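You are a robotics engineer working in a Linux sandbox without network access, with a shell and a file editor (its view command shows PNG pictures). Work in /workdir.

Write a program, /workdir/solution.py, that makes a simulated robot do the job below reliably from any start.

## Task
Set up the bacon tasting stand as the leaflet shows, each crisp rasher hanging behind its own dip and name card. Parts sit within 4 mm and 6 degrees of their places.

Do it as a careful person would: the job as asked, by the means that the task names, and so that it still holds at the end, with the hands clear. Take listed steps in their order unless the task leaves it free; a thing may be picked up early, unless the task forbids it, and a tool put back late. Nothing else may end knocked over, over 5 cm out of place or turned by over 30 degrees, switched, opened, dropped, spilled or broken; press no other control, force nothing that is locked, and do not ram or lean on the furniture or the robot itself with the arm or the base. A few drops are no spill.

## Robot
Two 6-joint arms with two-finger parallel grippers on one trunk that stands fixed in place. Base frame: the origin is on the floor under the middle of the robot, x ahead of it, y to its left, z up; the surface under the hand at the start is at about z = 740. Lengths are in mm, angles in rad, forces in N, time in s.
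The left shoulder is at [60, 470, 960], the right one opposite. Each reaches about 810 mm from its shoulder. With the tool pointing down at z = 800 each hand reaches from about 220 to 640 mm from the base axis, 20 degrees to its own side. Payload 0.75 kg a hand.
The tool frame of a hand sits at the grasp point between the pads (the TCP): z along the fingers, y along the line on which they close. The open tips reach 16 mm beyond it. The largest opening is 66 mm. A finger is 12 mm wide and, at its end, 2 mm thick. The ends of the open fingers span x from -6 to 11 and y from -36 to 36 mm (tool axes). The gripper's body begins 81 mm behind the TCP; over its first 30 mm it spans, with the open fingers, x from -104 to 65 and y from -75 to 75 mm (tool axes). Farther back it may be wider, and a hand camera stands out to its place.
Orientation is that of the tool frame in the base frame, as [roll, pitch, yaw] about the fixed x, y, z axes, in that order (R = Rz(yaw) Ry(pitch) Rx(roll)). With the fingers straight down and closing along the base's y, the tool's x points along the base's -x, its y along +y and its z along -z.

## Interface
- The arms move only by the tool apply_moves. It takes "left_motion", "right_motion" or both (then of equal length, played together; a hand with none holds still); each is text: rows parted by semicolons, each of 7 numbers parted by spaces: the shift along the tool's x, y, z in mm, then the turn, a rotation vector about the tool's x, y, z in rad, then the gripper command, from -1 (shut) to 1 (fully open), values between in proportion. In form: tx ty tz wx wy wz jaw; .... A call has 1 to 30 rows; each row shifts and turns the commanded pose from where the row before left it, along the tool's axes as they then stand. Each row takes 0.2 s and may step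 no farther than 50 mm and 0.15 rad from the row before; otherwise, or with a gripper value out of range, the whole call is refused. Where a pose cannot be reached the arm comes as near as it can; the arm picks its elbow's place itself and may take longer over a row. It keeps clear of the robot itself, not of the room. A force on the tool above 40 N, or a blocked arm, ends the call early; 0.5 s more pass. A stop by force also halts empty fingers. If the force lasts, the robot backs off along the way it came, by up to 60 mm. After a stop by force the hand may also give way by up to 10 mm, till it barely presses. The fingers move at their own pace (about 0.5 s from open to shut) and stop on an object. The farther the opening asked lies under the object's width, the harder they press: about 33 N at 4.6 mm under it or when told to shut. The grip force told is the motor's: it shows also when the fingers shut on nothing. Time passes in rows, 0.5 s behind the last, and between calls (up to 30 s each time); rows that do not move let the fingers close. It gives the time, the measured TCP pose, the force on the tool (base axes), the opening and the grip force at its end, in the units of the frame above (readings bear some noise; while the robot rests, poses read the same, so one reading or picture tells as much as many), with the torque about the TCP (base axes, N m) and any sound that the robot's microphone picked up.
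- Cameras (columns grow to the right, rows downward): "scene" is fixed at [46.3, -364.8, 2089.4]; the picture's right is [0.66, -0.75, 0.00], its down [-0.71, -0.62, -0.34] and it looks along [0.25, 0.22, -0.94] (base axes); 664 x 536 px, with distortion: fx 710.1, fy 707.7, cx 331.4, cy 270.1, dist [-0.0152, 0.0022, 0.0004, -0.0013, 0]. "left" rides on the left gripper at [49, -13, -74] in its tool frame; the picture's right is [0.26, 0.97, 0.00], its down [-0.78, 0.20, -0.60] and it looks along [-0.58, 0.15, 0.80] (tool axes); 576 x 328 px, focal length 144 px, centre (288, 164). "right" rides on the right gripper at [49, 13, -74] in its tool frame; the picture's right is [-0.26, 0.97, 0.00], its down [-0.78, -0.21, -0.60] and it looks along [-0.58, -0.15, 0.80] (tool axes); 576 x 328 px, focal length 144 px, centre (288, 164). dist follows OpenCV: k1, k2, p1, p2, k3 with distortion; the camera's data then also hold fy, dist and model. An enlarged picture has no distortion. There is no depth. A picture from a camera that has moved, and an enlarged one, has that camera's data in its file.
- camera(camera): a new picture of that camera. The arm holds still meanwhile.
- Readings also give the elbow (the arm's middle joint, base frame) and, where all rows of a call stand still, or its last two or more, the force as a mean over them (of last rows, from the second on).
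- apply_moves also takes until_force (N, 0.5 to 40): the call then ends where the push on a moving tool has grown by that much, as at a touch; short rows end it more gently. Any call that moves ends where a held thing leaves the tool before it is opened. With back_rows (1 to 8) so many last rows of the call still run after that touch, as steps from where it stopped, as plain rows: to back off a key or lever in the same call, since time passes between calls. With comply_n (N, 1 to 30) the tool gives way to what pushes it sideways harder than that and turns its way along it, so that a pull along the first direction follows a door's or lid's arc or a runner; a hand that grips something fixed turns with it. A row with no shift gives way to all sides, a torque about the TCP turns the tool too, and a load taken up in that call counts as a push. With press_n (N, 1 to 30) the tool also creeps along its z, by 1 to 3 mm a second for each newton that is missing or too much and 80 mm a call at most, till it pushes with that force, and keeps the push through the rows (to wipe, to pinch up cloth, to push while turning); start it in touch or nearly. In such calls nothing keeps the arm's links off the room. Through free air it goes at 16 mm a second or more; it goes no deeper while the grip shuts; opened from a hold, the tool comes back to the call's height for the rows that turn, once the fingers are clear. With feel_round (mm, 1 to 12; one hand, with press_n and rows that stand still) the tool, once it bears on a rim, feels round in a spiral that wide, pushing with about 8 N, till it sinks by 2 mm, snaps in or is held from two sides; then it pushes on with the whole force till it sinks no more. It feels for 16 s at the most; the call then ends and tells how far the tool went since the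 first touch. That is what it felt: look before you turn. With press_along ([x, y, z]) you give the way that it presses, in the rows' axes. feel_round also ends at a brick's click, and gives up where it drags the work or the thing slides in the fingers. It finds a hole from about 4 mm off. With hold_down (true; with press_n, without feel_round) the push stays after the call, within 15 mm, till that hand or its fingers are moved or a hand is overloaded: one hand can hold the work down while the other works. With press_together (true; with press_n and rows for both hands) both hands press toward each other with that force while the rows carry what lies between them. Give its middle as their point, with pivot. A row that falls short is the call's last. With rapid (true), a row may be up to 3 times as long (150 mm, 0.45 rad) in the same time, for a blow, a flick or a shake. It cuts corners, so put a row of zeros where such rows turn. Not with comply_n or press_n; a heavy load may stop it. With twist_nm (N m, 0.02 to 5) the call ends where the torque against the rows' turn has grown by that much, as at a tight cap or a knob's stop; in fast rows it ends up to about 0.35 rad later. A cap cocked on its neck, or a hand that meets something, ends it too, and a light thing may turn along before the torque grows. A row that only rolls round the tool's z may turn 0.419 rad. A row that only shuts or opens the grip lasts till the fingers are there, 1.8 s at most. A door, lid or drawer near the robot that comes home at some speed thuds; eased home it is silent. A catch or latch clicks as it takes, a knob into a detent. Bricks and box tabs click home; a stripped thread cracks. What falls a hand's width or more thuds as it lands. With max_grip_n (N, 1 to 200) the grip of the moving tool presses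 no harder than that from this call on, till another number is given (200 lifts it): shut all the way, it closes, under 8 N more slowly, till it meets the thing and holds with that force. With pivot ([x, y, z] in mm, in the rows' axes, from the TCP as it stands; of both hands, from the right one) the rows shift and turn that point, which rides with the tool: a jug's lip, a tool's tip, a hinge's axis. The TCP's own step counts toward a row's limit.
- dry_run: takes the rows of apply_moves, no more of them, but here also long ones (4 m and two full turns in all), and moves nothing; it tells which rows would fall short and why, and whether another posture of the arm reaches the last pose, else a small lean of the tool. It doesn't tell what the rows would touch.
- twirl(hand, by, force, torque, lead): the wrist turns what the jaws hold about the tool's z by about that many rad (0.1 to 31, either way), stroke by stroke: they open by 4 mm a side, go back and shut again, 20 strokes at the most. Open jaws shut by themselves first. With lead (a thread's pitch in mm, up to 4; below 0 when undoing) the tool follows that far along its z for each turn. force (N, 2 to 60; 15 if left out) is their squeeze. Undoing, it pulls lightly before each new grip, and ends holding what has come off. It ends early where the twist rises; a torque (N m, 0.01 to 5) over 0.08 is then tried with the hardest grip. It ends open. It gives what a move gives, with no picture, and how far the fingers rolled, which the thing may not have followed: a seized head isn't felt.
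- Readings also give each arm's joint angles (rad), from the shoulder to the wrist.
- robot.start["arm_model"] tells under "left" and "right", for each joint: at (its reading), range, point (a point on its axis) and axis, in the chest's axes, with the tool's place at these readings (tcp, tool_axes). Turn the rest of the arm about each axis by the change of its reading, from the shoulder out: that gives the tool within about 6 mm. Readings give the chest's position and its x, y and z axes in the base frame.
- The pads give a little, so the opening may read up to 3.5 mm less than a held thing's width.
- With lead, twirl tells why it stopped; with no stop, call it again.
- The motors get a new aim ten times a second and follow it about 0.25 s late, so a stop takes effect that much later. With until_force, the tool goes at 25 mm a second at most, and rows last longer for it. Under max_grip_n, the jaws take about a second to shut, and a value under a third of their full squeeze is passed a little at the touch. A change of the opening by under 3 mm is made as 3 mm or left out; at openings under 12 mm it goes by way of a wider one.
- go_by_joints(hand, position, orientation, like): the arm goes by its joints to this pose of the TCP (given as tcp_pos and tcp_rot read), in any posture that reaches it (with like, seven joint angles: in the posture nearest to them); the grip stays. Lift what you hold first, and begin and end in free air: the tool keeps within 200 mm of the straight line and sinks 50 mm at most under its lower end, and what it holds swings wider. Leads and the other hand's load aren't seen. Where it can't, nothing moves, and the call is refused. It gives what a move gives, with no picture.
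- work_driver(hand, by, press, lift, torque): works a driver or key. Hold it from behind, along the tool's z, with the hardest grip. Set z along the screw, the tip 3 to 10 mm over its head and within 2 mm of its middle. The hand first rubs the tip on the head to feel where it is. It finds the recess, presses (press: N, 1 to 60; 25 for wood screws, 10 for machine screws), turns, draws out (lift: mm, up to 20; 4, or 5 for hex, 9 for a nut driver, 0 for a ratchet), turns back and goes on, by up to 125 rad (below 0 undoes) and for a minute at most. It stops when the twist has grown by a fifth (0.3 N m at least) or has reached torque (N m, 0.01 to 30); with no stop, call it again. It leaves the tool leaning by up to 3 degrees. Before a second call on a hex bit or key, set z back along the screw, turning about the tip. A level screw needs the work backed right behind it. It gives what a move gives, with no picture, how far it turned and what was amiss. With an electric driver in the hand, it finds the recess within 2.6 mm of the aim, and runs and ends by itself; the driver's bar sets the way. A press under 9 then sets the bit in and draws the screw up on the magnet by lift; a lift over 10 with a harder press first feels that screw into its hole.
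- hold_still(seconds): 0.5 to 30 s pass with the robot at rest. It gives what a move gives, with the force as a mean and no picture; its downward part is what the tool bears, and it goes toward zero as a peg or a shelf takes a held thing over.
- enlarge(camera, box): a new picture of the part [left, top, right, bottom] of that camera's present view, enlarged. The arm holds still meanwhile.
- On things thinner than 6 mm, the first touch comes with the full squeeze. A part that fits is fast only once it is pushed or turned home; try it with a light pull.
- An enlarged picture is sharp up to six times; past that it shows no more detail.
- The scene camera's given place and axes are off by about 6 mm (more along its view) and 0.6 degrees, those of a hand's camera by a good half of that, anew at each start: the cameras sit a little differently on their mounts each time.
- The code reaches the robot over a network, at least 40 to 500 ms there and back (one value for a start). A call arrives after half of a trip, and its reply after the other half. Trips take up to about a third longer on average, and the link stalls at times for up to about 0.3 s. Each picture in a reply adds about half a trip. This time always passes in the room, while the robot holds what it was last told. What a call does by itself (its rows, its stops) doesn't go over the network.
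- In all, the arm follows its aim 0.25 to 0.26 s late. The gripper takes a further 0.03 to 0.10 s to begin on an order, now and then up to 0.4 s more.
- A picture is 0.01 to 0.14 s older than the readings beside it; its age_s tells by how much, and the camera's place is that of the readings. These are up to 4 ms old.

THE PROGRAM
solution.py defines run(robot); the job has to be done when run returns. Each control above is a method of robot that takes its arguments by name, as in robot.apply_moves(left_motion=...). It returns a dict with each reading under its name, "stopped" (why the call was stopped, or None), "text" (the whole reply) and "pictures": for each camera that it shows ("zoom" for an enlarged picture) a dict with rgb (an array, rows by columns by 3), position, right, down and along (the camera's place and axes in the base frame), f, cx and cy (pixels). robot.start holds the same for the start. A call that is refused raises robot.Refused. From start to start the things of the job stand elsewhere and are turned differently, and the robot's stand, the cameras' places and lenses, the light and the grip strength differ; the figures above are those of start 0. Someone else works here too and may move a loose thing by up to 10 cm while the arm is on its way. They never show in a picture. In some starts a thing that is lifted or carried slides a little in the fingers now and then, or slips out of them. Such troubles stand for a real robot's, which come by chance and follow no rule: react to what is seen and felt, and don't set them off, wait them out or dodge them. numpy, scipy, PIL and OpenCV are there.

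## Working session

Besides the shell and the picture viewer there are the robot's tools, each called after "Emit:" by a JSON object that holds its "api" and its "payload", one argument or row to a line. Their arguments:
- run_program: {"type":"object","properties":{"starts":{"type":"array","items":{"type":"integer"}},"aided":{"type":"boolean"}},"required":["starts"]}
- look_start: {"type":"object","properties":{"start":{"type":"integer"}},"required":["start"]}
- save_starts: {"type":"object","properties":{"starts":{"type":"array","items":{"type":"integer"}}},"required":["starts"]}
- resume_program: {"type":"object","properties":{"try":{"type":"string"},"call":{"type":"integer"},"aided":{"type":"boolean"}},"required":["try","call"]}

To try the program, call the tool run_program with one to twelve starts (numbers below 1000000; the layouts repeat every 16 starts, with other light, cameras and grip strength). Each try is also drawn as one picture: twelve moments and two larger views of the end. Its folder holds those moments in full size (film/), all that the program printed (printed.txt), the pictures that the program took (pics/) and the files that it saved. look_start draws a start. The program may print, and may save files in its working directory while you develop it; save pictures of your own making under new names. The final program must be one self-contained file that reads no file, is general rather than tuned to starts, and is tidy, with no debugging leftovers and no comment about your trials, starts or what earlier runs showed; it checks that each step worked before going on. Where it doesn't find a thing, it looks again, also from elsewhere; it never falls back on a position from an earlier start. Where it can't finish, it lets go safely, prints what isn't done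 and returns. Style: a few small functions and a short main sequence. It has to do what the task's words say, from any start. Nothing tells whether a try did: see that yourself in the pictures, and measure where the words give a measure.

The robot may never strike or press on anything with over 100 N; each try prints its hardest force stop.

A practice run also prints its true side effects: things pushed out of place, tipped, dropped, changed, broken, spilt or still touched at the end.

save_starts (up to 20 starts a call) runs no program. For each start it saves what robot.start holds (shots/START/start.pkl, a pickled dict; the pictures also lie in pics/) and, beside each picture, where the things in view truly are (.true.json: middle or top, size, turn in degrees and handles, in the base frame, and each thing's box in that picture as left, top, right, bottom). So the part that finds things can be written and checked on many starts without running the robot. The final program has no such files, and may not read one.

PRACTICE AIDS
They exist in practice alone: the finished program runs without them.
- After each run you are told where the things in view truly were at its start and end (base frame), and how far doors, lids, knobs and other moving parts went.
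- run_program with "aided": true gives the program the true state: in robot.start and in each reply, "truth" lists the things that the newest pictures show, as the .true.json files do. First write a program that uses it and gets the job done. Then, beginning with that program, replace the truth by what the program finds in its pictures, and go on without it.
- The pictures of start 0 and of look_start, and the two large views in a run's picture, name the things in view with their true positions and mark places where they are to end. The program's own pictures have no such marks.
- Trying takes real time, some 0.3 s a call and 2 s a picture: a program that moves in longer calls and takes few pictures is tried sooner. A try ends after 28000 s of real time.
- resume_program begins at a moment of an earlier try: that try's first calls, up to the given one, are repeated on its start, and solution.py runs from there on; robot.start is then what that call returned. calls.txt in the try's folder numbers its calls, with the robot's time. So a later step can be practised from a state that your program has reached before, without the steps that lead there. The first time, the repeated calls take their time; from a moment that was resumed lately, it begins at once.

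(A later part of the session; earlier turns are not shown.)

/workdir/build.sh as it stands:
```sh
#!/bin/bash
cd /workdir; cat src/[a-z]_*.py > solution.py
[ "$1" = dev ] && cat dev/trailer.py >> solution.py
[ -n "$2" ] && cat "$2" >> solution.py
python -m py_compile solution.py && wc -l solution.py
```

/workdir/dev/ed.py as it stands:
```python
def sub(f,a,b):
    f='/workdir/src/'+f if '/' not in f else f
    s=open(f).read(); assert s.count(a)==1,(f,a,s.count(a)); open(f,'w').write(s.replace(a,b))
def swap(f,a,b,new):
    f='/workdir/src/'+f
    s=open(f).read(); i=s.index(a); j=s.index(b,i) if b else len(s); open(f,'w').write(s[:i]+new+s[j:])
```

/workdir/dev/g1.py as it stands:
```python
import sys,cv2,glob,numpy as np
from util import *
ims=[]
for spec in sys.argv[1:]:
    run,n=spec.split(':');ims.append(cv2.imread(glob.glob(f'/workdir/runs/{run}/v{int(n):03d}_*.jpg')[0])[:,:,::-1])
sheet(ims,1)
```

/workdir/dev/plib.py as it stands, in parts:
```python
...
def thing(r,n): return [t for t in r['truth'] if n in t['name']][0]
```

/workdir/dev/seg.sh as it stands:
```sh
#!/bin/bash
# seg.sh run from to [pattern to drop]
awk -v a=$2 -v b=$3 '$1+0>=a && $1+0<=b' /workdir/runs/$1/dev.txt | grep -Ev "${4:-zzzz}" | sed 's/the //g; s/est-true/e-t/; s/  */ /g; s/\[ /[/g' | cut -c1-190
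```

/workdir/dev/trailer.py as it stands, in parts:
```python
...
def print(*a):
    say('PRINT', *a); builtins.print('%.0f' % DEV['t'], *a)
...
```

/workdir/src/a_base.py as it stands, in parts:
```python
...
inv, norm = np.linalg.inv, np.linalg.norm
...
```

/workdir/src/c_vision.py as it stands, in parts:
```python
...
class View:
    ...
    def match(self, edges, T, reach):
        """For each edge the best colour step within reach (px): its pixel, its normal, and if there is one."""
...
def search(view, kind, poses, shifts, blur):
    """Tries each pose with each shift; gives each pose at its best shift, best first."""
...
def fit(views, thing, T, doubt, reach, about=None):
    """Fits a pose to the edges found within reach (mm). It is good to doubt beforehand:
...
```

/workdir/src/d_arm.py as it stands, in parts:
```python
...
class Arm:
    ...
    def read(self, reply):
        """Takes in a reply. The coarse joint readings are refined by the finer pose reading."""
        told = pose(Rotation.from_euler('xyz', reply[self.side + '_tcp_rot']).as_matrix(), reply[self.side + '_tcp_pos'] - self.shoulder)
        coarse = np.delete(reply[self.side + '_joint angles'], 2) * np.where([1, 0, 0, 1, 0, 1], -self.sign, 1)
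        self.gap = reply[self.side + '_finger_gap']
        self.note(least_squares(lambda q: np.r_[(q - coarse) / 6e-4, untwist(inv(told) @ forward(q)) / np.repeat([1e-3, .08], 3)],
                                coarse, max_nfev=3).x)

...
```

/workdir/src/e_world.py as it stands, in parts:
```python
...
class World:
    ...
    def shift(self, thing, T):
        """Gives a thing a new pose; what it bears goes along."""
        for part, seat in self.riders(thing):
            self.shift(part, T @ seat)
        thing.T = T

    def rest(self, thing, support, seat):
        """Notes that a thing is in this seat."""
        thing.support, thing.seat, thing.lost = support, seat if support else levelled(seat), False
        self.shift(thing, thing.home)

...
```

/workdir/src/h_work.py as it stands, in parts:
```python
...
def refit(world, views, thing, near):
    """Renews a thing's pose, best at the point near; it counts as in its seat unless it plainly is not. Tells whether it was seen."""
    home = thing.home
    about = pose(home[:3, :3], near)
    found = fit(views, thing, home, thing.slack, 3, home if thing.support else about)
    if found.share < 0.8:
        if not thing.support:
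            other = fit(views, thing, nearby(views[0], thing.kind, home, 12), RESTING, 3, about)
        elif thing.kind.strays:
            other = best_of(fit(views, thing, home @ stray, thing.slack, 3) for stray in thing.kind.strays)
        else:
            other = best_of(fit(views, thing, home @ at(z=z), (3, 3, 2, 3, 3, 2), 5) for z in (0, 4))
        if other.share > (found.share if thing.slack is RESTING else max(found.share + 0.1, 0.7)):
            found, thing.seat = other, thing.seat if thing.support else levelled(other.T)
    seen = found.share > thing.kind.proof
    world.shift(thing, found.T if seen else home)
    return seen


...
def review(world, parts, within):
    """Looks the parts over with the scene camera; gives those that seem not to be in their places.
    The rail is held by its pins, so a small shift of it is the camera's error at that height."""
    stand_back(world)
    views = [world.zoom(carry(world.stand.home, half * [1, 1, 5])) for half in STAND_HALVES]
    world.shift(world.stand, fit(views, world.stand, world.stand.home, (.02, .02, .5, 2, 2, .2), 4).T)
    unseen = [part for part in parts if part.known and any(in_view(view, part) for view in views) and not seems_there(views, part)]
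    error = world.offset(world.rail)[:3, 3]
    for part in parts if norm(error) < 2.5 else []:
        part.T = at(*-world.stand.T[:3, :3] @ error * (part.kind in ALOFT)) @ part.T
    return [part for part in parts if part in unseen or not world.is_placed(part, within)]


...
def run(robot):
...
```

Emit:
{"api": "run_program", "payload": {
  "starts": [26,17,19,20],
  "aided": true
}}

```text
start 26: the program ran to its end; ended at 1339 s after 586 calls; force stops 0; side effects: none; picture: runs/031_start26/film.png
truly, at the start (base frame, mm): walnut tasting stand middle [488.0, -69.0, 758.0], turned -88.0 degrees; brass post middle [361.0, 243.0, 829.0], turned -83.0 degrees; brass post middle [368.0, 189.0, 829.0], turned -83.0 degrees; bacon rail middle [336.0, -130.0, 747.0], turned -88.0 degrees; crisp maple rasher middle [611.0, -419.0, 815.0], turned -8.0 degrees; mustard cup middle [451.0, 320.0, 758.0], turned -40.0 degrees; maple name card middle [599.0, 179.0, 774.0], turned -92.0 degrees; crisp pepper rasher middle [488.0, -401.0, 815.0], turned -8.0 degrees; barbecue sauce cup middle [656.0, -135.0, 758.0], turned -6.0 degrees; pepper name card middle [503.0, 182.0, 774.0], turned -92.0 degrees; crisp chilli rasher middle [672.0, -428.0, 815.0], turned -8.0 degrees; ketchup cup middle [561.0, 288.0, 758.0], turned 43.0 degrees; chilli name card middle [551.0, 181.0, 774.0], turned -92.0 degrees; crisp herb rasher middle [549.0, -410.0, 815.0], turned -8.0 degrees; herb dip cup middle [663.0, 250.0, 758.0], turned -15.0 degrees; herb name card middle [455.0, 184.0, 774.0], turned -92.0 degrees
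truly, at the end (base frame, mm): walnut tasting stand middle [488.0, -68.0, 758.0], turned -88.0 degrees; brass post middle [544.0, -234.0, 833.0], turned -73.0 degrees; brass post middle [532.0, 101.0, 833.0], turned -88.0 degrees; bacon rail middle [538.0, -67.0, 905.0], turned -88.0 degrees; crisp maple rasher middle [534.0, 51.0, 871.0], turned 92.0 degrees; mustard cup middle [471.0, 52.0, 766.0], turned -68.0 degrees; maple name card middle [416.0, 49.0, 784.0], turned -87.0 degrees; crisp pepper rasher middle [537.0, -26.0, 871.0], turned 94.0 degrees; barbecue sauce cup middle [475.0, -30.0, 766.0], turned -4.0 degrees; pepper name card middle [419.0, -32.0, 784.0], turned -88.0 degrees; crisp chilli rasher middle [540.0, -108.0, 871.0], turned 91.0 degrees; ketchup cup middle [478.0, -109.0, 766.0], turned 61.0 degrees; chilli name card middle [422.0, -112.0, 784.0], turned -88.0 degrees; crisp herb rasher middle [542.0, -186.0, 871.0], turned 90.0 degrees; herb dip cup middle [482.0, -188.0, 766.0], turned -13.0 degrees; herb name card middle [425.0, -192.0, 784.0], turned -88.0 degrees
1302 adjust the pepper rasher
1339 the stand is set up

start 17: the program ran to its end; ended at 1317 s after 565 calls; force stops 0; side effects: none; picture: runs/031_start17/film.png
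truly, at the start (base frame, mm): walnut tasting stand middle [489.0, -79.0, 758.0], turned -97.0 degrees; brass post middle [336.0, 186.0, 829.0], turned -86.0 degrees; brass post middle [340.0, 132.0, 829.0], turned -86.0 degrees; bacon rail middle [306.0, -127.0, 747.0], turned 84.0 degrees; crisp maple rasher middle [555.0, -399.0, 815.0], turned -5.0 degrees; mustard cup middle [702.0, 236.0, 758.0], turned 108.0 degrees; maple name card middle [567.0, 221.0, 774.0], turned -85.0 degrees; crisp pepper rasher middle [431.0, -388.0, 815.0], turned -5.0 degrees; barbecue sauce cup middle [345.0, 274.0, 758.0], turned 21.0 degrees; pepper name card middle [471.0, 213.0, 774.0], turned -85.0 degrees; crisp chilli rasher middle [616.0, -405.0, 815.0], turned -5.0 degrees; ketchup cup middle [423.0, 332.0, 758.0], turned 53.0 degrees; chilli name card middle [519.0, 217.0, 774.0], turned -85.0 degrees; crisp herb rasher middle [493.0, -394.0, 815.0], turned -5.0 degrees; herb dip cup middle [692.0, 363.0, 758.0], turned -118.0 degrees; herb name card middle [423.0, 209.0, 774.0], turned -85.0 degrees
truly, at the end (base frame, mm): walnut tasting stand middle [489.0, -79.0, 758.0], turned -97.0 degrees; brass post middle [519.0, -252.0, 833.0], turned -173.0 degrees; brass post middle [559.0, 81.0, 833.0], turned -36.0 degrees; bacon rail middle [539.0, -85.0, 905.0], turned 83.0 degrees; crisp maple rasher middle [554.0, 33.0, 871.0], turned 83.0 degrees; mustard cup middle [493.0, 41.0, 766.0], turned 57.0 degrees; maple name card middle [436.0, 47.0, 784.0], turned -97.0 degrees; crisp pepper rasher middle [544.0, -46.0, 871.0], turned 82.0 degrees; barbecue sauce cup middle [483.0, -39.0, 766.0], turned 63.0 degrees; pepper name card middle [427.0, -33.0, 784.0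], turned -97.0 degrees; crisp chilli rasher middle [534.0, -124.0, 871.0], turned 85.0 degrees; ketchup cup middle [473.0, -117.0, 766.0], turned 62.0 degrees; chilli name card middle [417.0, -111.0, 784.0], turned -97.0 degrees; crisp herb rasher middle [525.0, -203.0, 871.0], turned 83.0 degrees; herb dip cup middle [463.0, -198.0, 766.0], turned -128.0 degrees; herb name card middle [408.0, -191.0, 784.0], turned -97.0 degrees
455 the maple cup is not where it was
1281 adjust the chilli rasher
1317 the stand is set up

start 19: the program ran to its end; ended at 1547 s after 648 calls; force stops 0; side effects: none; picture: runs/031_start19/film.png
truly, at the start (base frame, mm): walnut tasting stand middle [377.0, -136.0, 758.0], turned -96.0 degrees; brass post middle [286.0, 224.0, 829.0], turned -115.0 degrees; brass post middle [263.0, 175.0, 829.0], turned -115.0 degrees; bacon rail middle [576.0, -77.0, 747.0], turned -86.0 degrees; crisp maple rasher middle [520.0, -411.0, 815.0], turned -1.0 degrees; mustard cup middle [716.0, 153.0, 758.0], turned 60.0 degrees; maple name card middle [509.0, 134.0, 774.0], turned -92.0 degrees; crisp pepper rasher middle [396.0, -409.0, 815.0], turned -1.0 degrees; barbecue sauce cup middle [622.0, 203.0, 758.0], turned 34.0 degrees; pepper name card middle [413.0, 138.0, 774.0], turned -92.0 degrees; crisp chilli rasher middle [582.0, -413.0, 815.0], turned -1.0 degrees; ketchup cup middle [320.0, 304.0, 758.0], turned 126.0 degrees; chilli name card middle [461.0, 136.0, 774.0], turned -92.0 degrees; crisp herb rasher middle [458.0, -410.0, 815.0], turned -1.0 degrees; herb dip cup middle [471.0, 276.0, 758.0], turned -103.0 degrees; herb name card middle [365.0, 140.0, 774.0], turned -92.0 degrees
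truly, at the end (base frame, mm): walnut tasting stand middle [377.0, -135.0, 758.0], turned -96.0 degrees; brass post middle [408.0, -308.0, 833.0], turned -94.0 degrees; brass post middle [446.0, 26.0, 833.0], turned -111.0 degrees; bacon rail middle [427.0, -141.0, 905.0], turned -96.0 degrees; crisp maple rasher middle [440.0, -22.0, 871.0], turned 82.0 degrees; mustard cup middle [379.0, -16.0, 766.0], turned 60.0 degrees; maple name card middle [323.0, -8.0, 784.0], turned -97.0 degrees; crisp pepper rasher middle [432.0, -101.0, 871.0], turned 83.0 degrees; barbecue sauce cup middle [371.0, -95.0, 766.0], turned 13.0 degrees; pepper name card middle [314.0, -87.0, 784.0], turned -96.0 degrees; crisp chilli rasher middle [423.0, -179.0, 871.0], turned 83.0 degrees; ketchup cup middle [361.0, -174.0, 766.0], turned 150.0 degrees; chilli name card middle [306.0, -168.0, 784.0], turned -97.0 degrees; crisp herb rasher middle [414.0, -259.0, 871.0], turned 83.0 degrees; herb dip cup middle [352.0, -252.0, 766.0], turned -94.0 degrees; herb name card middle [297.0, -246.0, 784.0], turned -97.0 degrees
482 the left arm was stopped: stopped in row 8 (left hand): the held thing left the tool; the commanded pose is now the measured one
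787 adjust the chilli card
1521 adjust the pepper card
1546 the stand is set up

start 20: the program ran to its end; ended at 1412 s after 599 calls; force stops 0; side effects: none; picture: runs/031_start20/film.png
truly, at the start (base frame, mm): walnut tasting stand middle [422.0, -148.0, 758.0], turned -90.0 degrees; brass post middle [277.0, 169.0, 829.0], turned -83.0 degrees; brass post middle [284.0, 116.0, 829.0], turned -83.0 degrees; bacon rail middle [254.0, -151.0, 747.0], turned -101.0 degrees; crisp maple rasher middle [406.0, -462.0, 815.0], turned -4.0 degrees; mustard cup middle [432.0, 279.0, 758.0], turned 168.0 degrees; maple name card middle [525.0, 111.0, 774.0], turned -101.0 degrees; crisp pepper rasher middle [283.0, -453.0, 815.0], turned -4.0 degrees; barbecue sauce cup middle [567.0, 295.0, 758.0], turned -75.0 degrees; pepper name card middle [431.0, 130.0, 774.0], turned -101.0 degrees; crisp chilli rasher middle [468.0, -466.0, 815.0], turned -4.0 degrees; ketchup cup middle [237.0, 286.0, 758.0], turned -30.0 degrees; chilli name card middle [478.0, 120.0, 774.0], turned -101.0 degrees; crisp herb rasher middle [345.0, -457.0, 815.0], turned -4.0 degrees; herb dip cup middle [566.0, -77.0, 758.0], turned -38.0 degrees; herb name card middle [384.0, 139.0, 774.0], turned -101.0 degrees
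truly, at the end (base frame, mm): walnut tasting stand middle [422.0, -148.0, 758.0], turned -90.0 degrees; brass post middle [474.0, -315.0, 833.0], turned -121.0 degrees; brass post middle [471.0, 21.0, 833.0], turned -105.0 degrees; bacon rail middle [473.0, -147.0, 905.0], turned -90.0 degrees; crisp maple rasher middle [472.0, -27.0, 871.0], turned 88.0 degrees; mustard cup middle [410.0, -29.0, 766.0], turned 154.0 degrees; maple name card middle [354.0, -29.0, 784.0], turned -89.0 degrees; crisp pepper rasher middle [473.0, -108.0, 871.0], turned 91.0 degrees; barbecue sauce cup middle [411.0, -108.0, 766.0], turned -58.0 degrees; pepper name card middle [355.0, -108.0, 784.0], turned -89.0 degrees; crisp chilli rasher middle [474.0, -186.0, 871.0], turned 90.0 degrees; ketchup cup middle [411.0, -188.0, 766.0], turned 60.0 degrees; chilli name card middle [355.0, -189.0, 784.0], turned -90.0 degrees; crisp herb rasher middle [474.0, -269.0, 871.0], turned 89.0 degrees; herb dip cup middle [412.0, -267.0, 766.0], turned -67.0 degrees; herb name card middle [356.0, -269.0, 784.0], turned -89.0 degrees
1343 adjust the pepper rasher
1370 adjust the chilli rasher
1411 the stand is set up
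```

```bash
cd /workdir/dev; cat > fin.sh <<'E'
#!/bin/bash
# fin.sh run...: the last review, and all odd events
for r in "$@"; do echo "== $r"; f=/workdir/runs/$r/dev.txt
grep -E "PRINT|ADJUST|insert False|END|amiss \['" $f | sed 's/the //g; s/  */ /g' | cut -c1-150
tac $f | awk '/^      the .* off /{a[n++]=$0;next} /REVIEW/{for(i=n-1;i>=0;i--)print a[i];exit} {n=0}' | sed 's/the //g; s/  */ /g; s/\[ /[/g'
done
E
chmod +x fin.sh; ./fin.sh 031_start26 031_start17 031_start19 031_start20
```

```text
== 031_start26
1287.7 #565 REVIEW v061_review amiss ['pepper rasher'] stand [-0.3 -0.4 -0.1] 
1302.4 #569 ADJUST pepper rasher off [2.5 0.9 0.2] lean 0.8
1338.8 #586 PRINT stand is set up
1338.8 #586 END cpu 111
 rail off [0. 0. 0.] lean 0.8 true [0.8 0. 0. ]/0 
 maple rasher off [1.8 1. 0.1] lean 0.1 true [2.7 0.2 0. ]/0 
 pepper rasher off [-0.7 1. 0.2] lean 0.9 true [-0.2 0.5 0. ]/0 
 chilli rasher off [1.1 1.3 0.2] lean 1.6 true [1.8 0.5 0. ]/0 
 herb rasher off [-2.4 0.8 0. ] lean 0.2 true [-0.1 -0.3 0. ]/0
== 031_start17
 455.0 #196 PRINT maple cup is not where it was
1033.1 #441 insert False 0 (array([ 3.9, 3. , 21.7]), 'gap', 9.2)
1267.3 #544 REVIEW v063_review amiss ['chilli rasher'] stand [ 0. 0.1 -0. ] 
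1281.2 #548 ADJUST chilli rasher off [3.2 0.9 0.1] lean 1.4
1316.7 #565 PRINT stand is set up
1316.7 #565 END cpu 107
 rail off [-0. 0. 0.] lean 1.0 true [-0. 0.4 0. ]/0 
 maple rasher off [1. 0.6 0. ] lean 2.3 true [1. 1.2 0. ]/0 
 pepper rasher off [0.8 1. -0. ] lean 0.6 true [0.7 0.7 0. ]/0 
 chilli rasher off [0.3 0.4 -0. ] lean 1.3 true [-0.7 0. 0. ]/0 
 herb rasher off [-0.9 1.1 0. ] lean 0.3 true [-1.2 0.5 0. ]/0
== 031_start19
 482.2 #214 PRINT left arm was stopped: stopped in row 8 (left hand): held thing left tool; commanded pose is now measured one
 775.6 #346 REVIEW v032_review amiss ['chilli card'] stand [-0.1 -0. -0. ] 
 787.2 #350 ADJUST chilli card off [0.8 0.4 0.6] lean 7.1
 811.9 #363 REVIEW v035_review amiss ['pepper card'] stand [-0.1 -0.1 0. ] 
 837.6 #371 REVIEW v037_review amiss ['pepper card'] stand [-0.1 -0.1 0. ] 
1045.6 #455 REVIEW v048_review amiss ['pepper card'] stand [-0. -0.1 -0. ] 
1071.0 #463 REVIEW v050_review amiss ['pepper card'] stand [-0. -0.1 -0. ] 
1097.2 #471 REVIEW v052_review amiss ['pepper card'] stand [-0. -0.1 -0. ] 
1185.2 #507 REVIEW v057_review amiss ['pepper card'] stand [-0. -0.1 -0. ] 
1210.6 #515 REVIEW v059_review amiss ['pepper card'] stand [ 0. -0.1 -0. ] 
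1236.1 #523 REVIEW v061_review amiss ['pepper card'] stand [ 0. -0.1 -0. ] 
1453.9 #617 REVIEW v075_review amiss ['pepper card'] stand [ 0. -0.1 0. ] 
1480.2 #625 REVIEW v077_review amiss ['pepper card'] stand [ 0. -0.1 0. ] 
1506.6 #633 REVIEW v079_review amiss ['pepper card'] stand [ 0. -0.1 0. ] 
1520.6 #637 ADJUST pepper card off [-0.7 2. 0.6] lean 5.6
1546.5 #648 PRINT stand is set up
1546.5 #648 END cpu 142
 pepper card off [-0.7 2. 0.6] lean 5.6 true [0.2 0.2 0. ]/0 
 rail off [-0. 0. 0.] lean 0.8 true [0.5 0.4 0. ]/0 
 maple rasher off [-0.6 0.6 0.1] lean 1.2 true [0.8 0.2 0. ]/0 
 pepper rasher off [-0. 0.5 0.2] lean 0.6 true [0.3 -0.1 0. ]/0 
 chilli rasher off [-0.7 0.5 -0.1] lean 2.5 true [-1.3 0.6 0. ]/0 
 herb rasher off [-0.9 0.6 0.1] lean 1.7 true [-0.8 0.4 0. ]/0
== 031_start20
1329.1 #559 REVIEW v061_review amiss ['pepper rasher', 'chilli rasher'] stand [0. 0.1 0. ] 
1342.8 #563 ADJUST pepper rasher off [ 3.5 -0.1 -0.2] lean 1.9
1370.3 #579 ADJUST chilli rasher off [2.8 1.3 0. ] lean 1.6
1411.4 #599 PRINT stand is set up
1411.4 #599 END cpu 104
 rail off [0. 0. 0.] lean 0.9 true [-0.5 1. 0. ]/0 
 maple rasher off [-0.5 0.9 0. ] lean 0.8 true [-0.5 1.1 0. ]/0 
 pepper rasher off [0.5 1.2 -0.1] lean 1.4 true [0.5 1.4 0. ]/0 
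 chilli rasher off [-0.6 1.3 0.1] lean 1.4 true [-1.5 1.7 0. ]/0 
 herb rasher off [1.3 0.4 -0.1] lean 0.2 true [1.5 0.9 0. ]/0
```

```bash
cd /workdir/dev; ./seg.sh 031_start19 440 560 'move z|fit '; echo; ./seg.sh 031_start17 440 500 'move z'; echo;  ./seg.sh 031_start17 1000 1060 ; python g1.py 031_start19:37 031_start19:79
```

```text
 443.0 #196 insert True 0 (array([1.9, -0.9, 0.6]), 'gap', 44.7)
 449.9 #202 inspect pepper cup v013_inspect_pepper_cup e-t [4.5 0.7 1.2] yaw 0.0 tilt 0 off [1. 1.4 0.5] lean 0.3
 465.3 #206 inspect maple cup v014_inspect_maple_cup e-t [4. 0.5 2.3] yaw 0.0 tilt 0 off [-203.8 316.7 -7.7] lean 0.3
 465.3 #206 TAKE maple cup left corner 0 tilt 50 lean 0 slope 0.0 cost 3.5 at [721.6 155. 740. ] on None cpu 97
 478.8 #213 PUT maple cup left corner 0 tilt 50 lean 0 slope 0.0 cost 4.0 at [383. -14.6 748.9] on stand
 482.2 #214 REPLY stopped in row 8 (left hand): held thing left tool; commanded pose is now measured one ['stopped in row 8 (left hand): held thing left tool; commanded pose is now measured 
 482.2 #214 PRINT left arm was stopped: stopped in row 8 (left hand): held thing left tool; commanded pose is now measured one
 498.4 #222 SURVEY v015_survey lost [] 
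 516.7 #227 inspect maple cup v016_inspect_maple_cup e-t [4.5 1.1 2.1] yaw 0.0 tilt 0 off [-178.7 271.1 -5.9] lean 0.1
 516.7 #227 TAKE maple cup left corner 0 tilt 43 lean 0 slope 0.0 cost 2.6 at [674.1 135.1 740. ] on None cpu 101
 528.2 #233 PUT maple cup left corner 0 tilt 43 lean 0 slope 0.0 cost 1.7 at [383.2 -14.5 748. ] on stand
 537.4 #237 hold gap 44.7 e-t [4.2 0. 0.7] yaw 0.0 tilt 0
 537.4 #237 aim e-t [4.9 0.5 0.7] yaw -0.3 tilt 0 v017_aim_maple_cup
 548.0 #242 insert True 0 (array([1. , -1.5, 1.1]), 'gap', 44.7)
 554.8 #248 inspect maple cup v018_inspect_maple_cup e-t [4.7 -0.1 1.4] yaw 0.0 tilt 0 off [1.2 1. 0.5] lean 0.1

 446.1 #192 fit stand 0.75 [-0.2 0.2 0.1] [0.2 0.1 0. ]
 446.1 #192 fit stand 0.75 [-0.2 0.2 0. ] [0.2 0.2 0.1]
 446.1 #192 fit pepper cup 0.94 [1.3 1. 0.5] [0.1 -0.1 -0. ]
 446.1 #192 inspect pepper cup v013_inspect_pepper_cup e-t [-1.2 1.2 0.6] yaw 0.0 tilt 0 off [1.3 1. 0.5] lean 0.2
 455.0 #196 fit maple cup 0.03 [1.2 0.5 0.1] [0. -0. -0.]
 455.0 #196 inspect maple cup v014_inspect_maple_cup e-t [86.6 -32. 0. ] yaw 0.0 tilt 0 off [-219.2 186.9 -9.3] lean 0.2
 455.0 #196 PRINT maple cup is not where it was
 469.0 #202 SURVEY v015_survey lost [] 
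 485.0 #206 fit maple cup 0.70 [-0.9 -0. 1.1] [0.1 0. 0. ]
 485.0 #206 inspect maple cup v016_inspect_maple_cup e-t [-3.2 2.4 1.1] yaw 0.0 tilt 0 off [-243.3 93.7 -6.9] lean 0.1
 485.0 #206 TAKE maple cup left corner 0 tilt 10 lean 0 slope 0.0 cost 0.5 at [611.6 273.4 740. ] on None cpu 78
 493.6 #210 PUT maple cup left corner 0 tilt 10 lean 0 slope 0.0 cost 0.9 at [489.2 42.7 748. ] on stand

1010.8 #431 fit rail 0.78 [-1.9 -0.1 -0.8] [0.2 0.1 -0.1]
1010.8 #431 inspect rail v046_inspect_rail e-t [-2.8 -5.9 -0.4] yaw 0.4 tilt 0 off [76.2 -226.3 -158.4] lean 0.1
1010.8 #431 TAKE rail right corner 0 tilt 35 lean 0 slope 0.0 cost 3.1 at [303.7 -126.3 740. ] on None cpu 94
1013.1 #432 move z 787 miss [0.1 0.4 -0.6] [0.1 -0.3 0.2] strain -0.15
1015.2 #433 move z 759 miss [0.7 1.3 1.1] [0.4 -0.4 0.4] strain -0.16
1016.9 #434 move z 759 miss [-0.3 -1.2 -0.5] [-0.3 -0. 0.3] strain -0.16
1021.4 #436 move z 795 miss [0.4 -1.9 -1.2] [-0.2 0. -0.4] strain -0.15
1021.4 #436 PUT rail right corner 0 tilt 35 lean 0 slope 0.0 cost 1.6 at [536.9 -83.7 898. ] on stand
1027.7 #439 fit stand 0.71 [1. -0.3 0. ] [0. -0.1 -0.1]
1027.7 #439 fit stand 0.67 [-2. -9.6 -1.4] [-0.2 -1.9 -2.6]
1027.7 #439 aim e-t [-2.3 0.2 0. ] yaw 0.2 tilt 0 v047_aim_rail
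1033.1 #441 insert False 0 (array([3.9, 3. , 21.7]), 'gap', 9.2)
1035.3 #442 move z 954 miss [0.6 -0.2 0.8] [-0. -0. 0.2] strain -0.57
1037.6 #445 fit stand 0.75 [0.7 -0.1 0.3] [0. -0.1 -0. ]
1037.6 #445 fit stand 0.78 [9.8 -8. 0.9] [-0.1 -0.2 -2. ]
1037.6 #445 aim e-t [-2. 0.2 0.3] yaw 0.3 tilt 0 v048_aim_rail
1045.2 #448 move z 915 miss [2.1 1.4 2.9] [0.4 -0.2 -0.2] strain -0.53
1045.2 #448 insert True 1.5 (array([1.9, -0.1, 0.4]), 'gap', 9.2)
1046.9 #449 move z 918 miss [-1.1 -0.2 -0. ] [-0.1 0.2 0.1] strain -0.53
1050.6 #451 move z 945 miss [0.6 -1. 0.4] [-0.1 0.1 -0.1] strain -0.56
1052.2 #452 move z 945 miss [1.9 -0.6 0.9] [0.1 -0.3 -0.1] strain -0.56
1052.2 #454 fit stand 0.80 [0.4 -0.1 -0.9] [-0. 0.1 0. ]
1052.2 #454 fit stand 0.79 [11.5 -7.9 -1.3] [-0.2 0.1 -2. ]
1052.2 #454 fit rail 0.54 [-1.1 0.6 0.5] [-1.7 0.2 0. ]
1052.2 #454 inspect rail v049_inspect_rail e-t [-2.5 -0.2 -0.4] yaw 0.4 tilt 1 off [-1.1 0.6 0.5] lean 1.7
```

View /workdir/tmp/a.png

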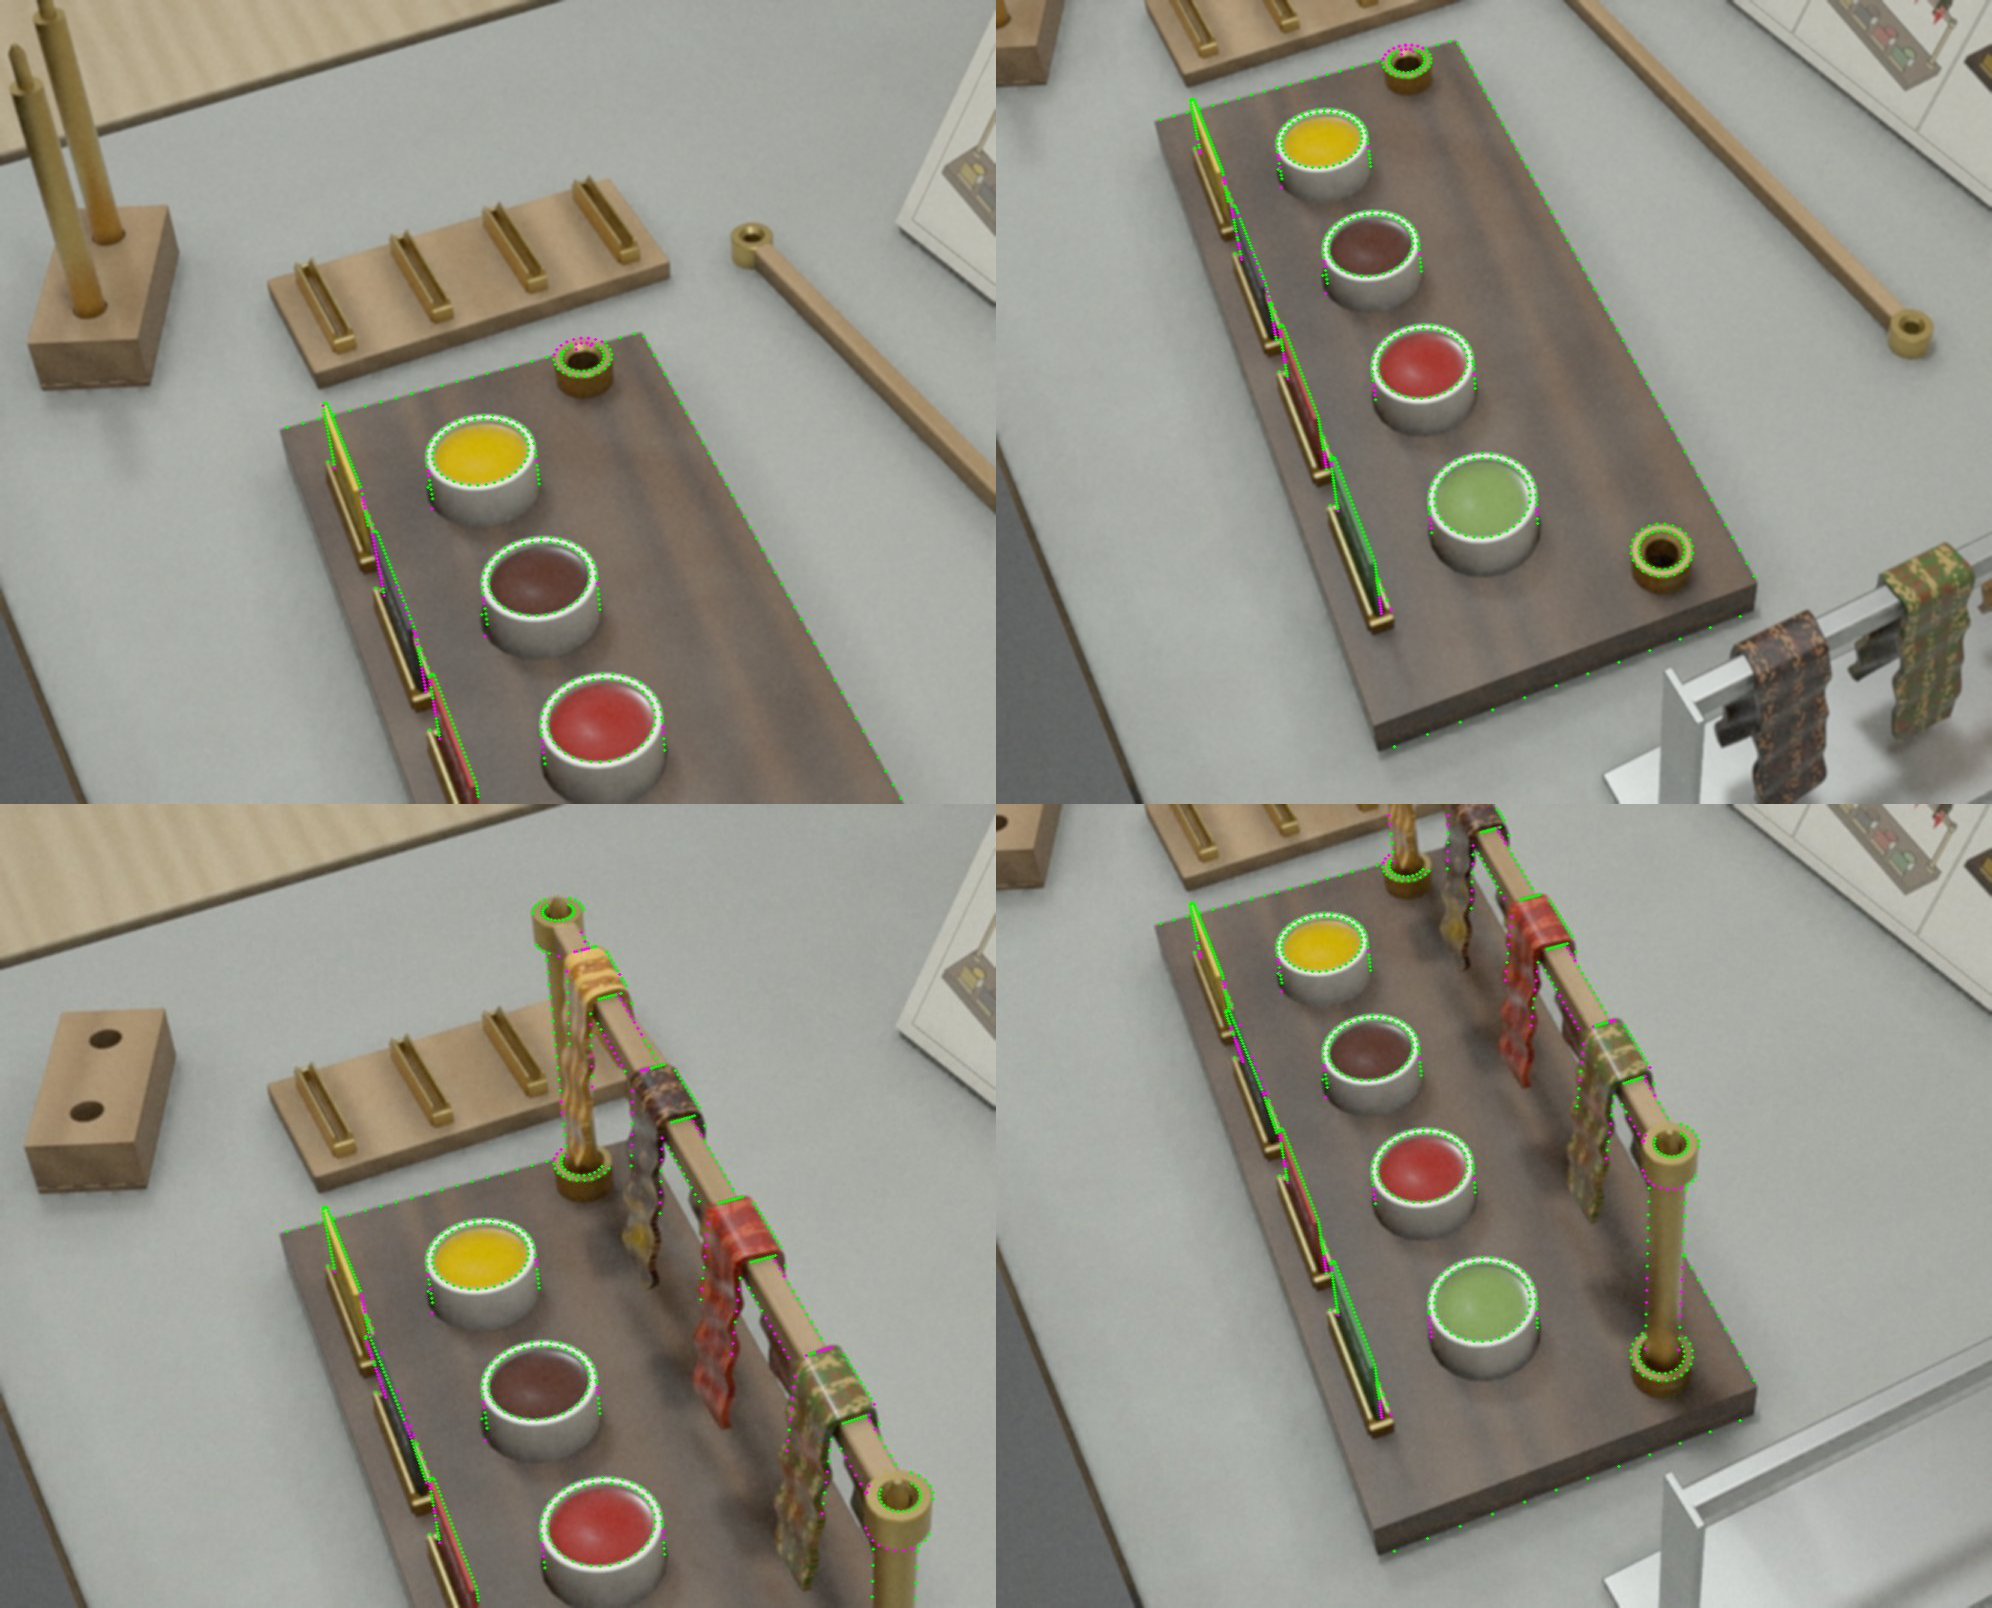

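```bash
cd /workdir/dev; python - <<'E'
import glob,re,numpy as np
np.set_printoptions(precision=2,suppress=True,linewidth=170)
from collections import defaultdict
S=defaultdict(list)
for f in sorted(glob.glob('../runs/02[5-9]*/dev.txt')+glob.glob('../runs/03*/dev.txt')):
    L=open(f).read().split('\n');cur=[]
    for l in L:
        m=re.match(r'\s*([\d.]+) #(\d+)\s+fit the (.*?) (\d\.\d\d) \[(.*?)\] \[(.*?)\]',l)
        if m:cur.append((m[3],float(m[4]),np.array(m[5].split(),float),np.array(m[6].split(),float)));continue
        m=re.search(r'v\d+_(inspect|aim)_(\w+)',l)
        if m:
            for name in ('stand','rack','card holder','post block'):
                c=[x for x in cur if x[0]==name]
                if c:
                    S[name,m[1],m[2].split('_')[-1]].append(c[0][1])
                    if len(c)>1 and (c[1][1]>c[0][1]+.02 and np.linalg.norm(c[1][2]-c[0][2])>2.5 or c[0][1]<.55):print(f[8:-8],m[0],*[(x[0],x[1],x[2],x[3]) for x in c])
        if m or 'REVIEW' in l:cur=[]
for k in sorted(S):print(k,len(S[k]),np.percentile(S[k],[0,5,25,50]))
E
```

```text
025_start8 v038_inspect_herb_cup ('stand', 0.39, array([ 0.2,  0.4, -0.1]), array([-0. , -0.1, -0. ])) ('stand', 0.34, array([-0.9, -1.5, -1.4]), array([ 1. ,  0.9, -0.5]))
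030_start10 v023_inspect_pepper_cup ('stand', 0.54, array([ 0.4, -0.6,  0.2]), array([0., 0., 0.])) ('stand', 0.52, array([ 1.6, -0.2, -0.1]), array([-0. , -0.2, -0.2]))
030_start10 v044_inspect_second_post ('stand', 0.0, array([ 0., -0.,  0.]), array([ 0.,  0., -0.])) ('stand', 0.0, array([0., 0., 0.]), array([ 0.,  0., -0.]))
030_start10 v047_inspect_second_post ('stand', 0.0, array([0., 0., 0.]), array([0., 0., 0.])) ('stand', 0.0, array([0., 0., 0.]), array([ 0.,  0., -0.]))
030_start10 v050_inspect_second_post ('stand', 0.0, array([0., 0., 0.]), array([ 0.,  0., -0.])) ('stand', 0.0, array([0., 0., 0.]), array([ 0.,  0., -0.]))
030_start10 v053_inspect_second_post ('stand', 0.0, array([0., 0., 0.]), array([0., 0., 0.])) ('stand', 0.0, array([-0.,  0.,  0.]), array([ 0.,  0., -0.]))
030_start8 v035_inspect_maple_card ('stand', 0.54, array([-0.4,  0.4, -0.4]), array([ 0.2, -0.1, -0.1])) ('stand', 0.28, array([-0.8, -0.6,  0.5]), array([-0.7,  0.2,  0.2]))
030_start8 v038_inspect_pepper_card ('stand', 0.53, array([-0.4,  0.6, -0.2]), array([ 0. ,  0.2, -0.2])) ('stand', 0.63, array([ 2.6,  1.3, -3.5]), array([-0.6, -0.6, -0.8]))
031_start17 v048_aim_rail ('stand', 0.75, array([ 0.7, -0.1,  0.3]), array([ 0. , -0.1, -0. ])) ('stand', 0.78, array([ 9.8, -8. ,  0.9]), array([-0.1, -0.2, -2. ]))
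031_start20 v017_inspect_herb_cup ('stand', 0.63, array([-0.7,  0.3, -0.3]), array([-0.1, -0.1, -0.3])) ('stand', 0.68, array([-5.9,  1.6, -1.3]), array([ 0.3,  0.2, -1.8]))
031_start26 v040_inspect_second_post ('stand', 0.71, array([ 1.3, -0. , -0.3]), array([-0.1,  0.2, -0. ])) ('stand', 0.76, array([ -5.7, -16.4,  -1.2]), array([-0.3,  0.5, -3. ]))
('card holder', 'aim', 'card') 1 [0.79 0.79 0.79 0.79]
('card holder', 'inspect', 'card') 45 [0.5  0.61 0.72 0.76]
('post block', 'inspect', 'post') 19 [0.91 0.92 0.95 0.96]
('rack', 'inspect', 'rasher') 36 [0.73 0.76 0.79 0.83]
('stand', 'aim', 'card') 54 [0.76 0.81 0.84 0.87]
('stand', 'aim', 'cup') 60 [0.6  0.63 0.79 0.83]
('stand', 'aim', 'post') 26 [0.77 0.8  0.86 0.91]
('stand', 'aim', 'rail') 10 [0.68 0.68 0.71 0.74]
('stand', 'aim', 'rasher') 38 [0.69 0.7  0.84 0.89]
('stand', 'inspect', 'card') 98 [0.53 0.59 0.68 0.74]
('stand', 'inspect', 'cup') 60 [0.39 0.58 0.73 0.8 ]
('stand', 'inspect', 'post') 37 [0.   0.   0.82 0.89]
('stand', 'inspect', 'rail') 13 [0.67 0.72 0.82 0.84]
('stand', 'inspect', 'rasher') 71 [0.7  0.8  0.84 0.87]
```

```bash
cd /workdir/dev; python - <<'E'
from ed import *
sub('h_work.py',"    if found.share < 0.8:\n        if not thing.support:","    if found.share < 0.8 and thing is not world.stand:\n        if not thing.support:")
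sub('h_work.py',"    world.shift(world.stand, fit(views, world.stand,","    world.rest(world.stand, None, fit(views, world.stand,")
E
python - <<'E'
import glob,re,numpy as np
for f in sorted(glob.glob('../runs/0[123]*/dev.txt')):
    L=open(f).read().split('\n');ev=[];n=0;last=None;fits=[]
    for l in L:
        m=re.search(r'TAKE the (\w+ )?(\w+)',l)
        if m:n+=1;last=m[2] if m[2] not in('left','right') else 'rail';ev.append(last[:2])
        if 'REPLY' in l and 'left the tool' in l and ev:ev[-1]=ev[-1].upper()+'!!'
        m=re.match(r'\s*([\d.]+) #(\d+)\s+fit the (.*?) (\d\.\d\d) \[(.*?)\] \[(.*?)\]',l)
        if m:fits.append((float(m[4]),np.array(m[5].split(),float),np.array(m[6].split(),float)))
        m=re.search(r'hold gap ([\d.]+)',l)
        if m and ev and fits:
            b=max(fits[-2:],key=lambda x:x[0])
            if last!='rasher' and (np.linalg.norm(b[1])>3 or np.linalg.norm(b[2])>4 or (last=='post' and float(m[1])<9)):ev[-1]+='~%.0f/%.0f'%(np.linalg.norm(b[1]),np.linalg.norm(b[2]))
        if 'inspect' in l or 'aim' in l:fits=[]
    if ev:print(f[8:-8],' '.join(ev))
E
```

```text
019_start0 cu cu~4/0 cu cu cu cu cu cu CU!! cu
019_start5 cu
020_start0 cu cu cu cu cu ca~4/9~4/9 ca~3/3~3/3 ca~3/3~3/3 ca ca~3/8
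020_start1 cu cu cu cu~7/0~7/0 cu cu cu ca~2/4~2/4 ca~4/1~7/3 ca~4/0 ca~4/3~4/3~1/5 ca~6/10~1/5~3/7
020_start10 cu cu cu cu cu ca~5/9 ca~6/2~6/2 ca~2/5 ca~4/3~4/4 ca~7/13~7/13 ca
020_start3 cu cu cu cu cu cu ca~4/13 ca~4/8 ca ca~2/4~3/3~3/5 ca~5/6~5/6 ca
020_start5 cu cu cu cu cu ca~6/2~5/5 ca ca~3/2~3/2
020_start8 cu cu CU!! cu cu cu cu cu~4/0 cu ca~12/6~12/6~4/16
022_start0 cu cu cu CU!! cu ca ca~1/7 ca ca~8/2
022_start1 cu cu cu~4/2 cu cu ca ca~6/2 ca ca ca ca ca ca ca
022_start10 cu CU!! cu cu~5/0 cu ca ca~8/9 ca ca ca ca~5/10
022_start11 cu cu cu cu cu cu ca ca~6/8 ca ca ca ca
022_start13 po~4/1 po po po~4/1 po po ra~3/3 ra ra ra ra ra ra
022_start2 po~4/1 po po~3/2 po~6/2 ra ra ra ra ra ra
022_start3 cu cu cu cu cu cu~3/0 cu ca~4/1 ca ca ca ca~14/5 ca~8/6
022_start4 po po po po po
022_start5 po~3/2 po po po~4/1 po~4/1 po ra~3/4 ra ra ra ra
022_start6 po~4/1 po~5/2 po~6/1 po po~3/5~2/5 po
022_start7 po~2/0 po~3/4 po po~3/4~3/5~2/4 po
022_start8 cu cu cu cu cu cu cu ca ca ca ca ca ca ca~13/11 ca
023_start2 cu~4/0 cu cu cu cu ca ca~3/1 ca ca ca po po po ra RA!! ra ra ra
023_start8 cu cu cu cu cu cu cu ca ca ca ca ca ca ca ca ca ca ca ca ca
025_start14 cu cu cu cu cu cu ca ca ca ca po po po ra ra ra ra ra
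025_start15 cu cu cu cu cu cu cu ca ca ca ca po po ra ra ra ra ra
025_start2 cu cu cu cu~5/2 cu ca ca ca ca
025_start8 CU!! cu cu cu cu cu
030_start0 cu cu cu cu cu ca ca ca ca po po~4/1 po ra ra ra ra ra
030_start10 cu CU!! cu cu cu cu ca ca ca ca ca po
030_start2 cu cu~3/8 cu cu cu ca ca ca ca ca po po po ra ra ra ra ra ra
030_start8 cu CU!! cu cu cu cu cu cu ca ca ca ca ca ca po po~3/0 ra ra ra ra ra
031_start17 cu cu cu cu cu ca ca ca ca ca po po po ra ra ra ra ra
031_start19 cu cu cu cu CU!! cu ca ca ca ca po po~3/0 po ra ra ra ra ra
031_start20 cu cu cu cu cu ca ca ca ca ca po po po ra ra ra ra ra
031_start26 cu cu cu cu cu ca ca ca ca ca po po po ra ra ra ra ra
```

```bash
cd /workdir; ls runs/031_start20/pics | sed 's/^[0-9]*_//' | sort | uniq -c; awk '{print $2,$3,$4}' runs/031_start20/calls.txt | head -5; grep -oE "apply_moves|enlarge|camera" runs/031_start20/calls.txt | sort | uniq -c; grep -B12 -A3 "left the tool" runs/023_start2/dev.txt | cut -c1-170 | head -30; df -h /workdir | tail -1
```

```text
     30 left.json
     30 left.png
     46 right.json
     46 right.png
      1 scene.json
      1 scene.png
    119 zoom.json
    119 zoom.png
6.7 s apply_moves
9.8 s apply_moves
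16.6 s apply_moves
20.5 s apply_moves
20.6 s enlarge
    406 apply_moves
     74 camera
    119 enlarge
1205.4 #499   aim est-true [ 2.4 -4.  -0.4] yaw -0.5 tilt 0 v052_aim_maple_rasher
1214.1 #501        move z 921 miss [ 8.4 -3.  10.4] [ 1.  -1.  -0.9] strain -0.25
1216.6 #502        move z 921 miss [ 7.  -3.5 10.1] [ 0.9 -1.  -0.7] strain -0.25
1219.0 #503        move z 921 miss [ 7.4 -2.6 10.1] [ 0.7 -0.8 -0.5] strain -0.25
1221.9 #504        move z 921 miss [ 7.1 -1.4 10.2] [ 1.  -1.1 -0.5] strain -0.25
1225.5 #505   insert False 0 (array([ 7.1, -2.8, 14.1]), 'gap', 17.8)
1230.3 #506        move z 1015 miss [ -8.7   7.  -18. ] [-1.3  1.5  1. ] strain -0.17
1232.7 #509      fit the maple rasher 0.68 [1.4 1.2 0.9] [0.  0.6 0.3]
1232.7 #509      fit the maple rasher 0.54 [-2.2 -1.2  6.9] [ 1.6 -2.  -0.8]
1232.7 #509   hold gap 17.8 est-true [-3.8 -9.4  0.9] yaw -0.1 tilt 22
1232.7 #509      fit the stand 0.89 [ 0.1 -0.8 -0.6] [-0.  -0.   0.2]
1232.7 #509   aim est-true [ 2.  -3.8 -0.5] yaw -0.5 tilt 0 v053_aim_maple_rasher
1238.0 #510 REPLY stopped in row 15 (right hand): the held thing left the tool; the commanded pose is now the measured one ['heard: thud', 'stopped in row 15 (right hand)
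1238.0 #510   insert None 0 None
1238.0 #510 PRINT the right arm was stopped: stopped in row 15 (right hand): the held thing left the tool; the commanded pose is now the measured one
1255.9 #518 SURVEY v054_survey lost ['the maple rasher'] 
      the stand est-true [ 2.1 -3.4  0. ] yaw -0.6 tilt 0 
      the maple cup est-true [ 2.4 -3.   0.1] yaw 0.0 tilt 0 
/dev/vda        252G  5.7G   76G   7% /
```

```bash
cd /workdir; ./build.sh dev
```

```text
1614 solution.py
```

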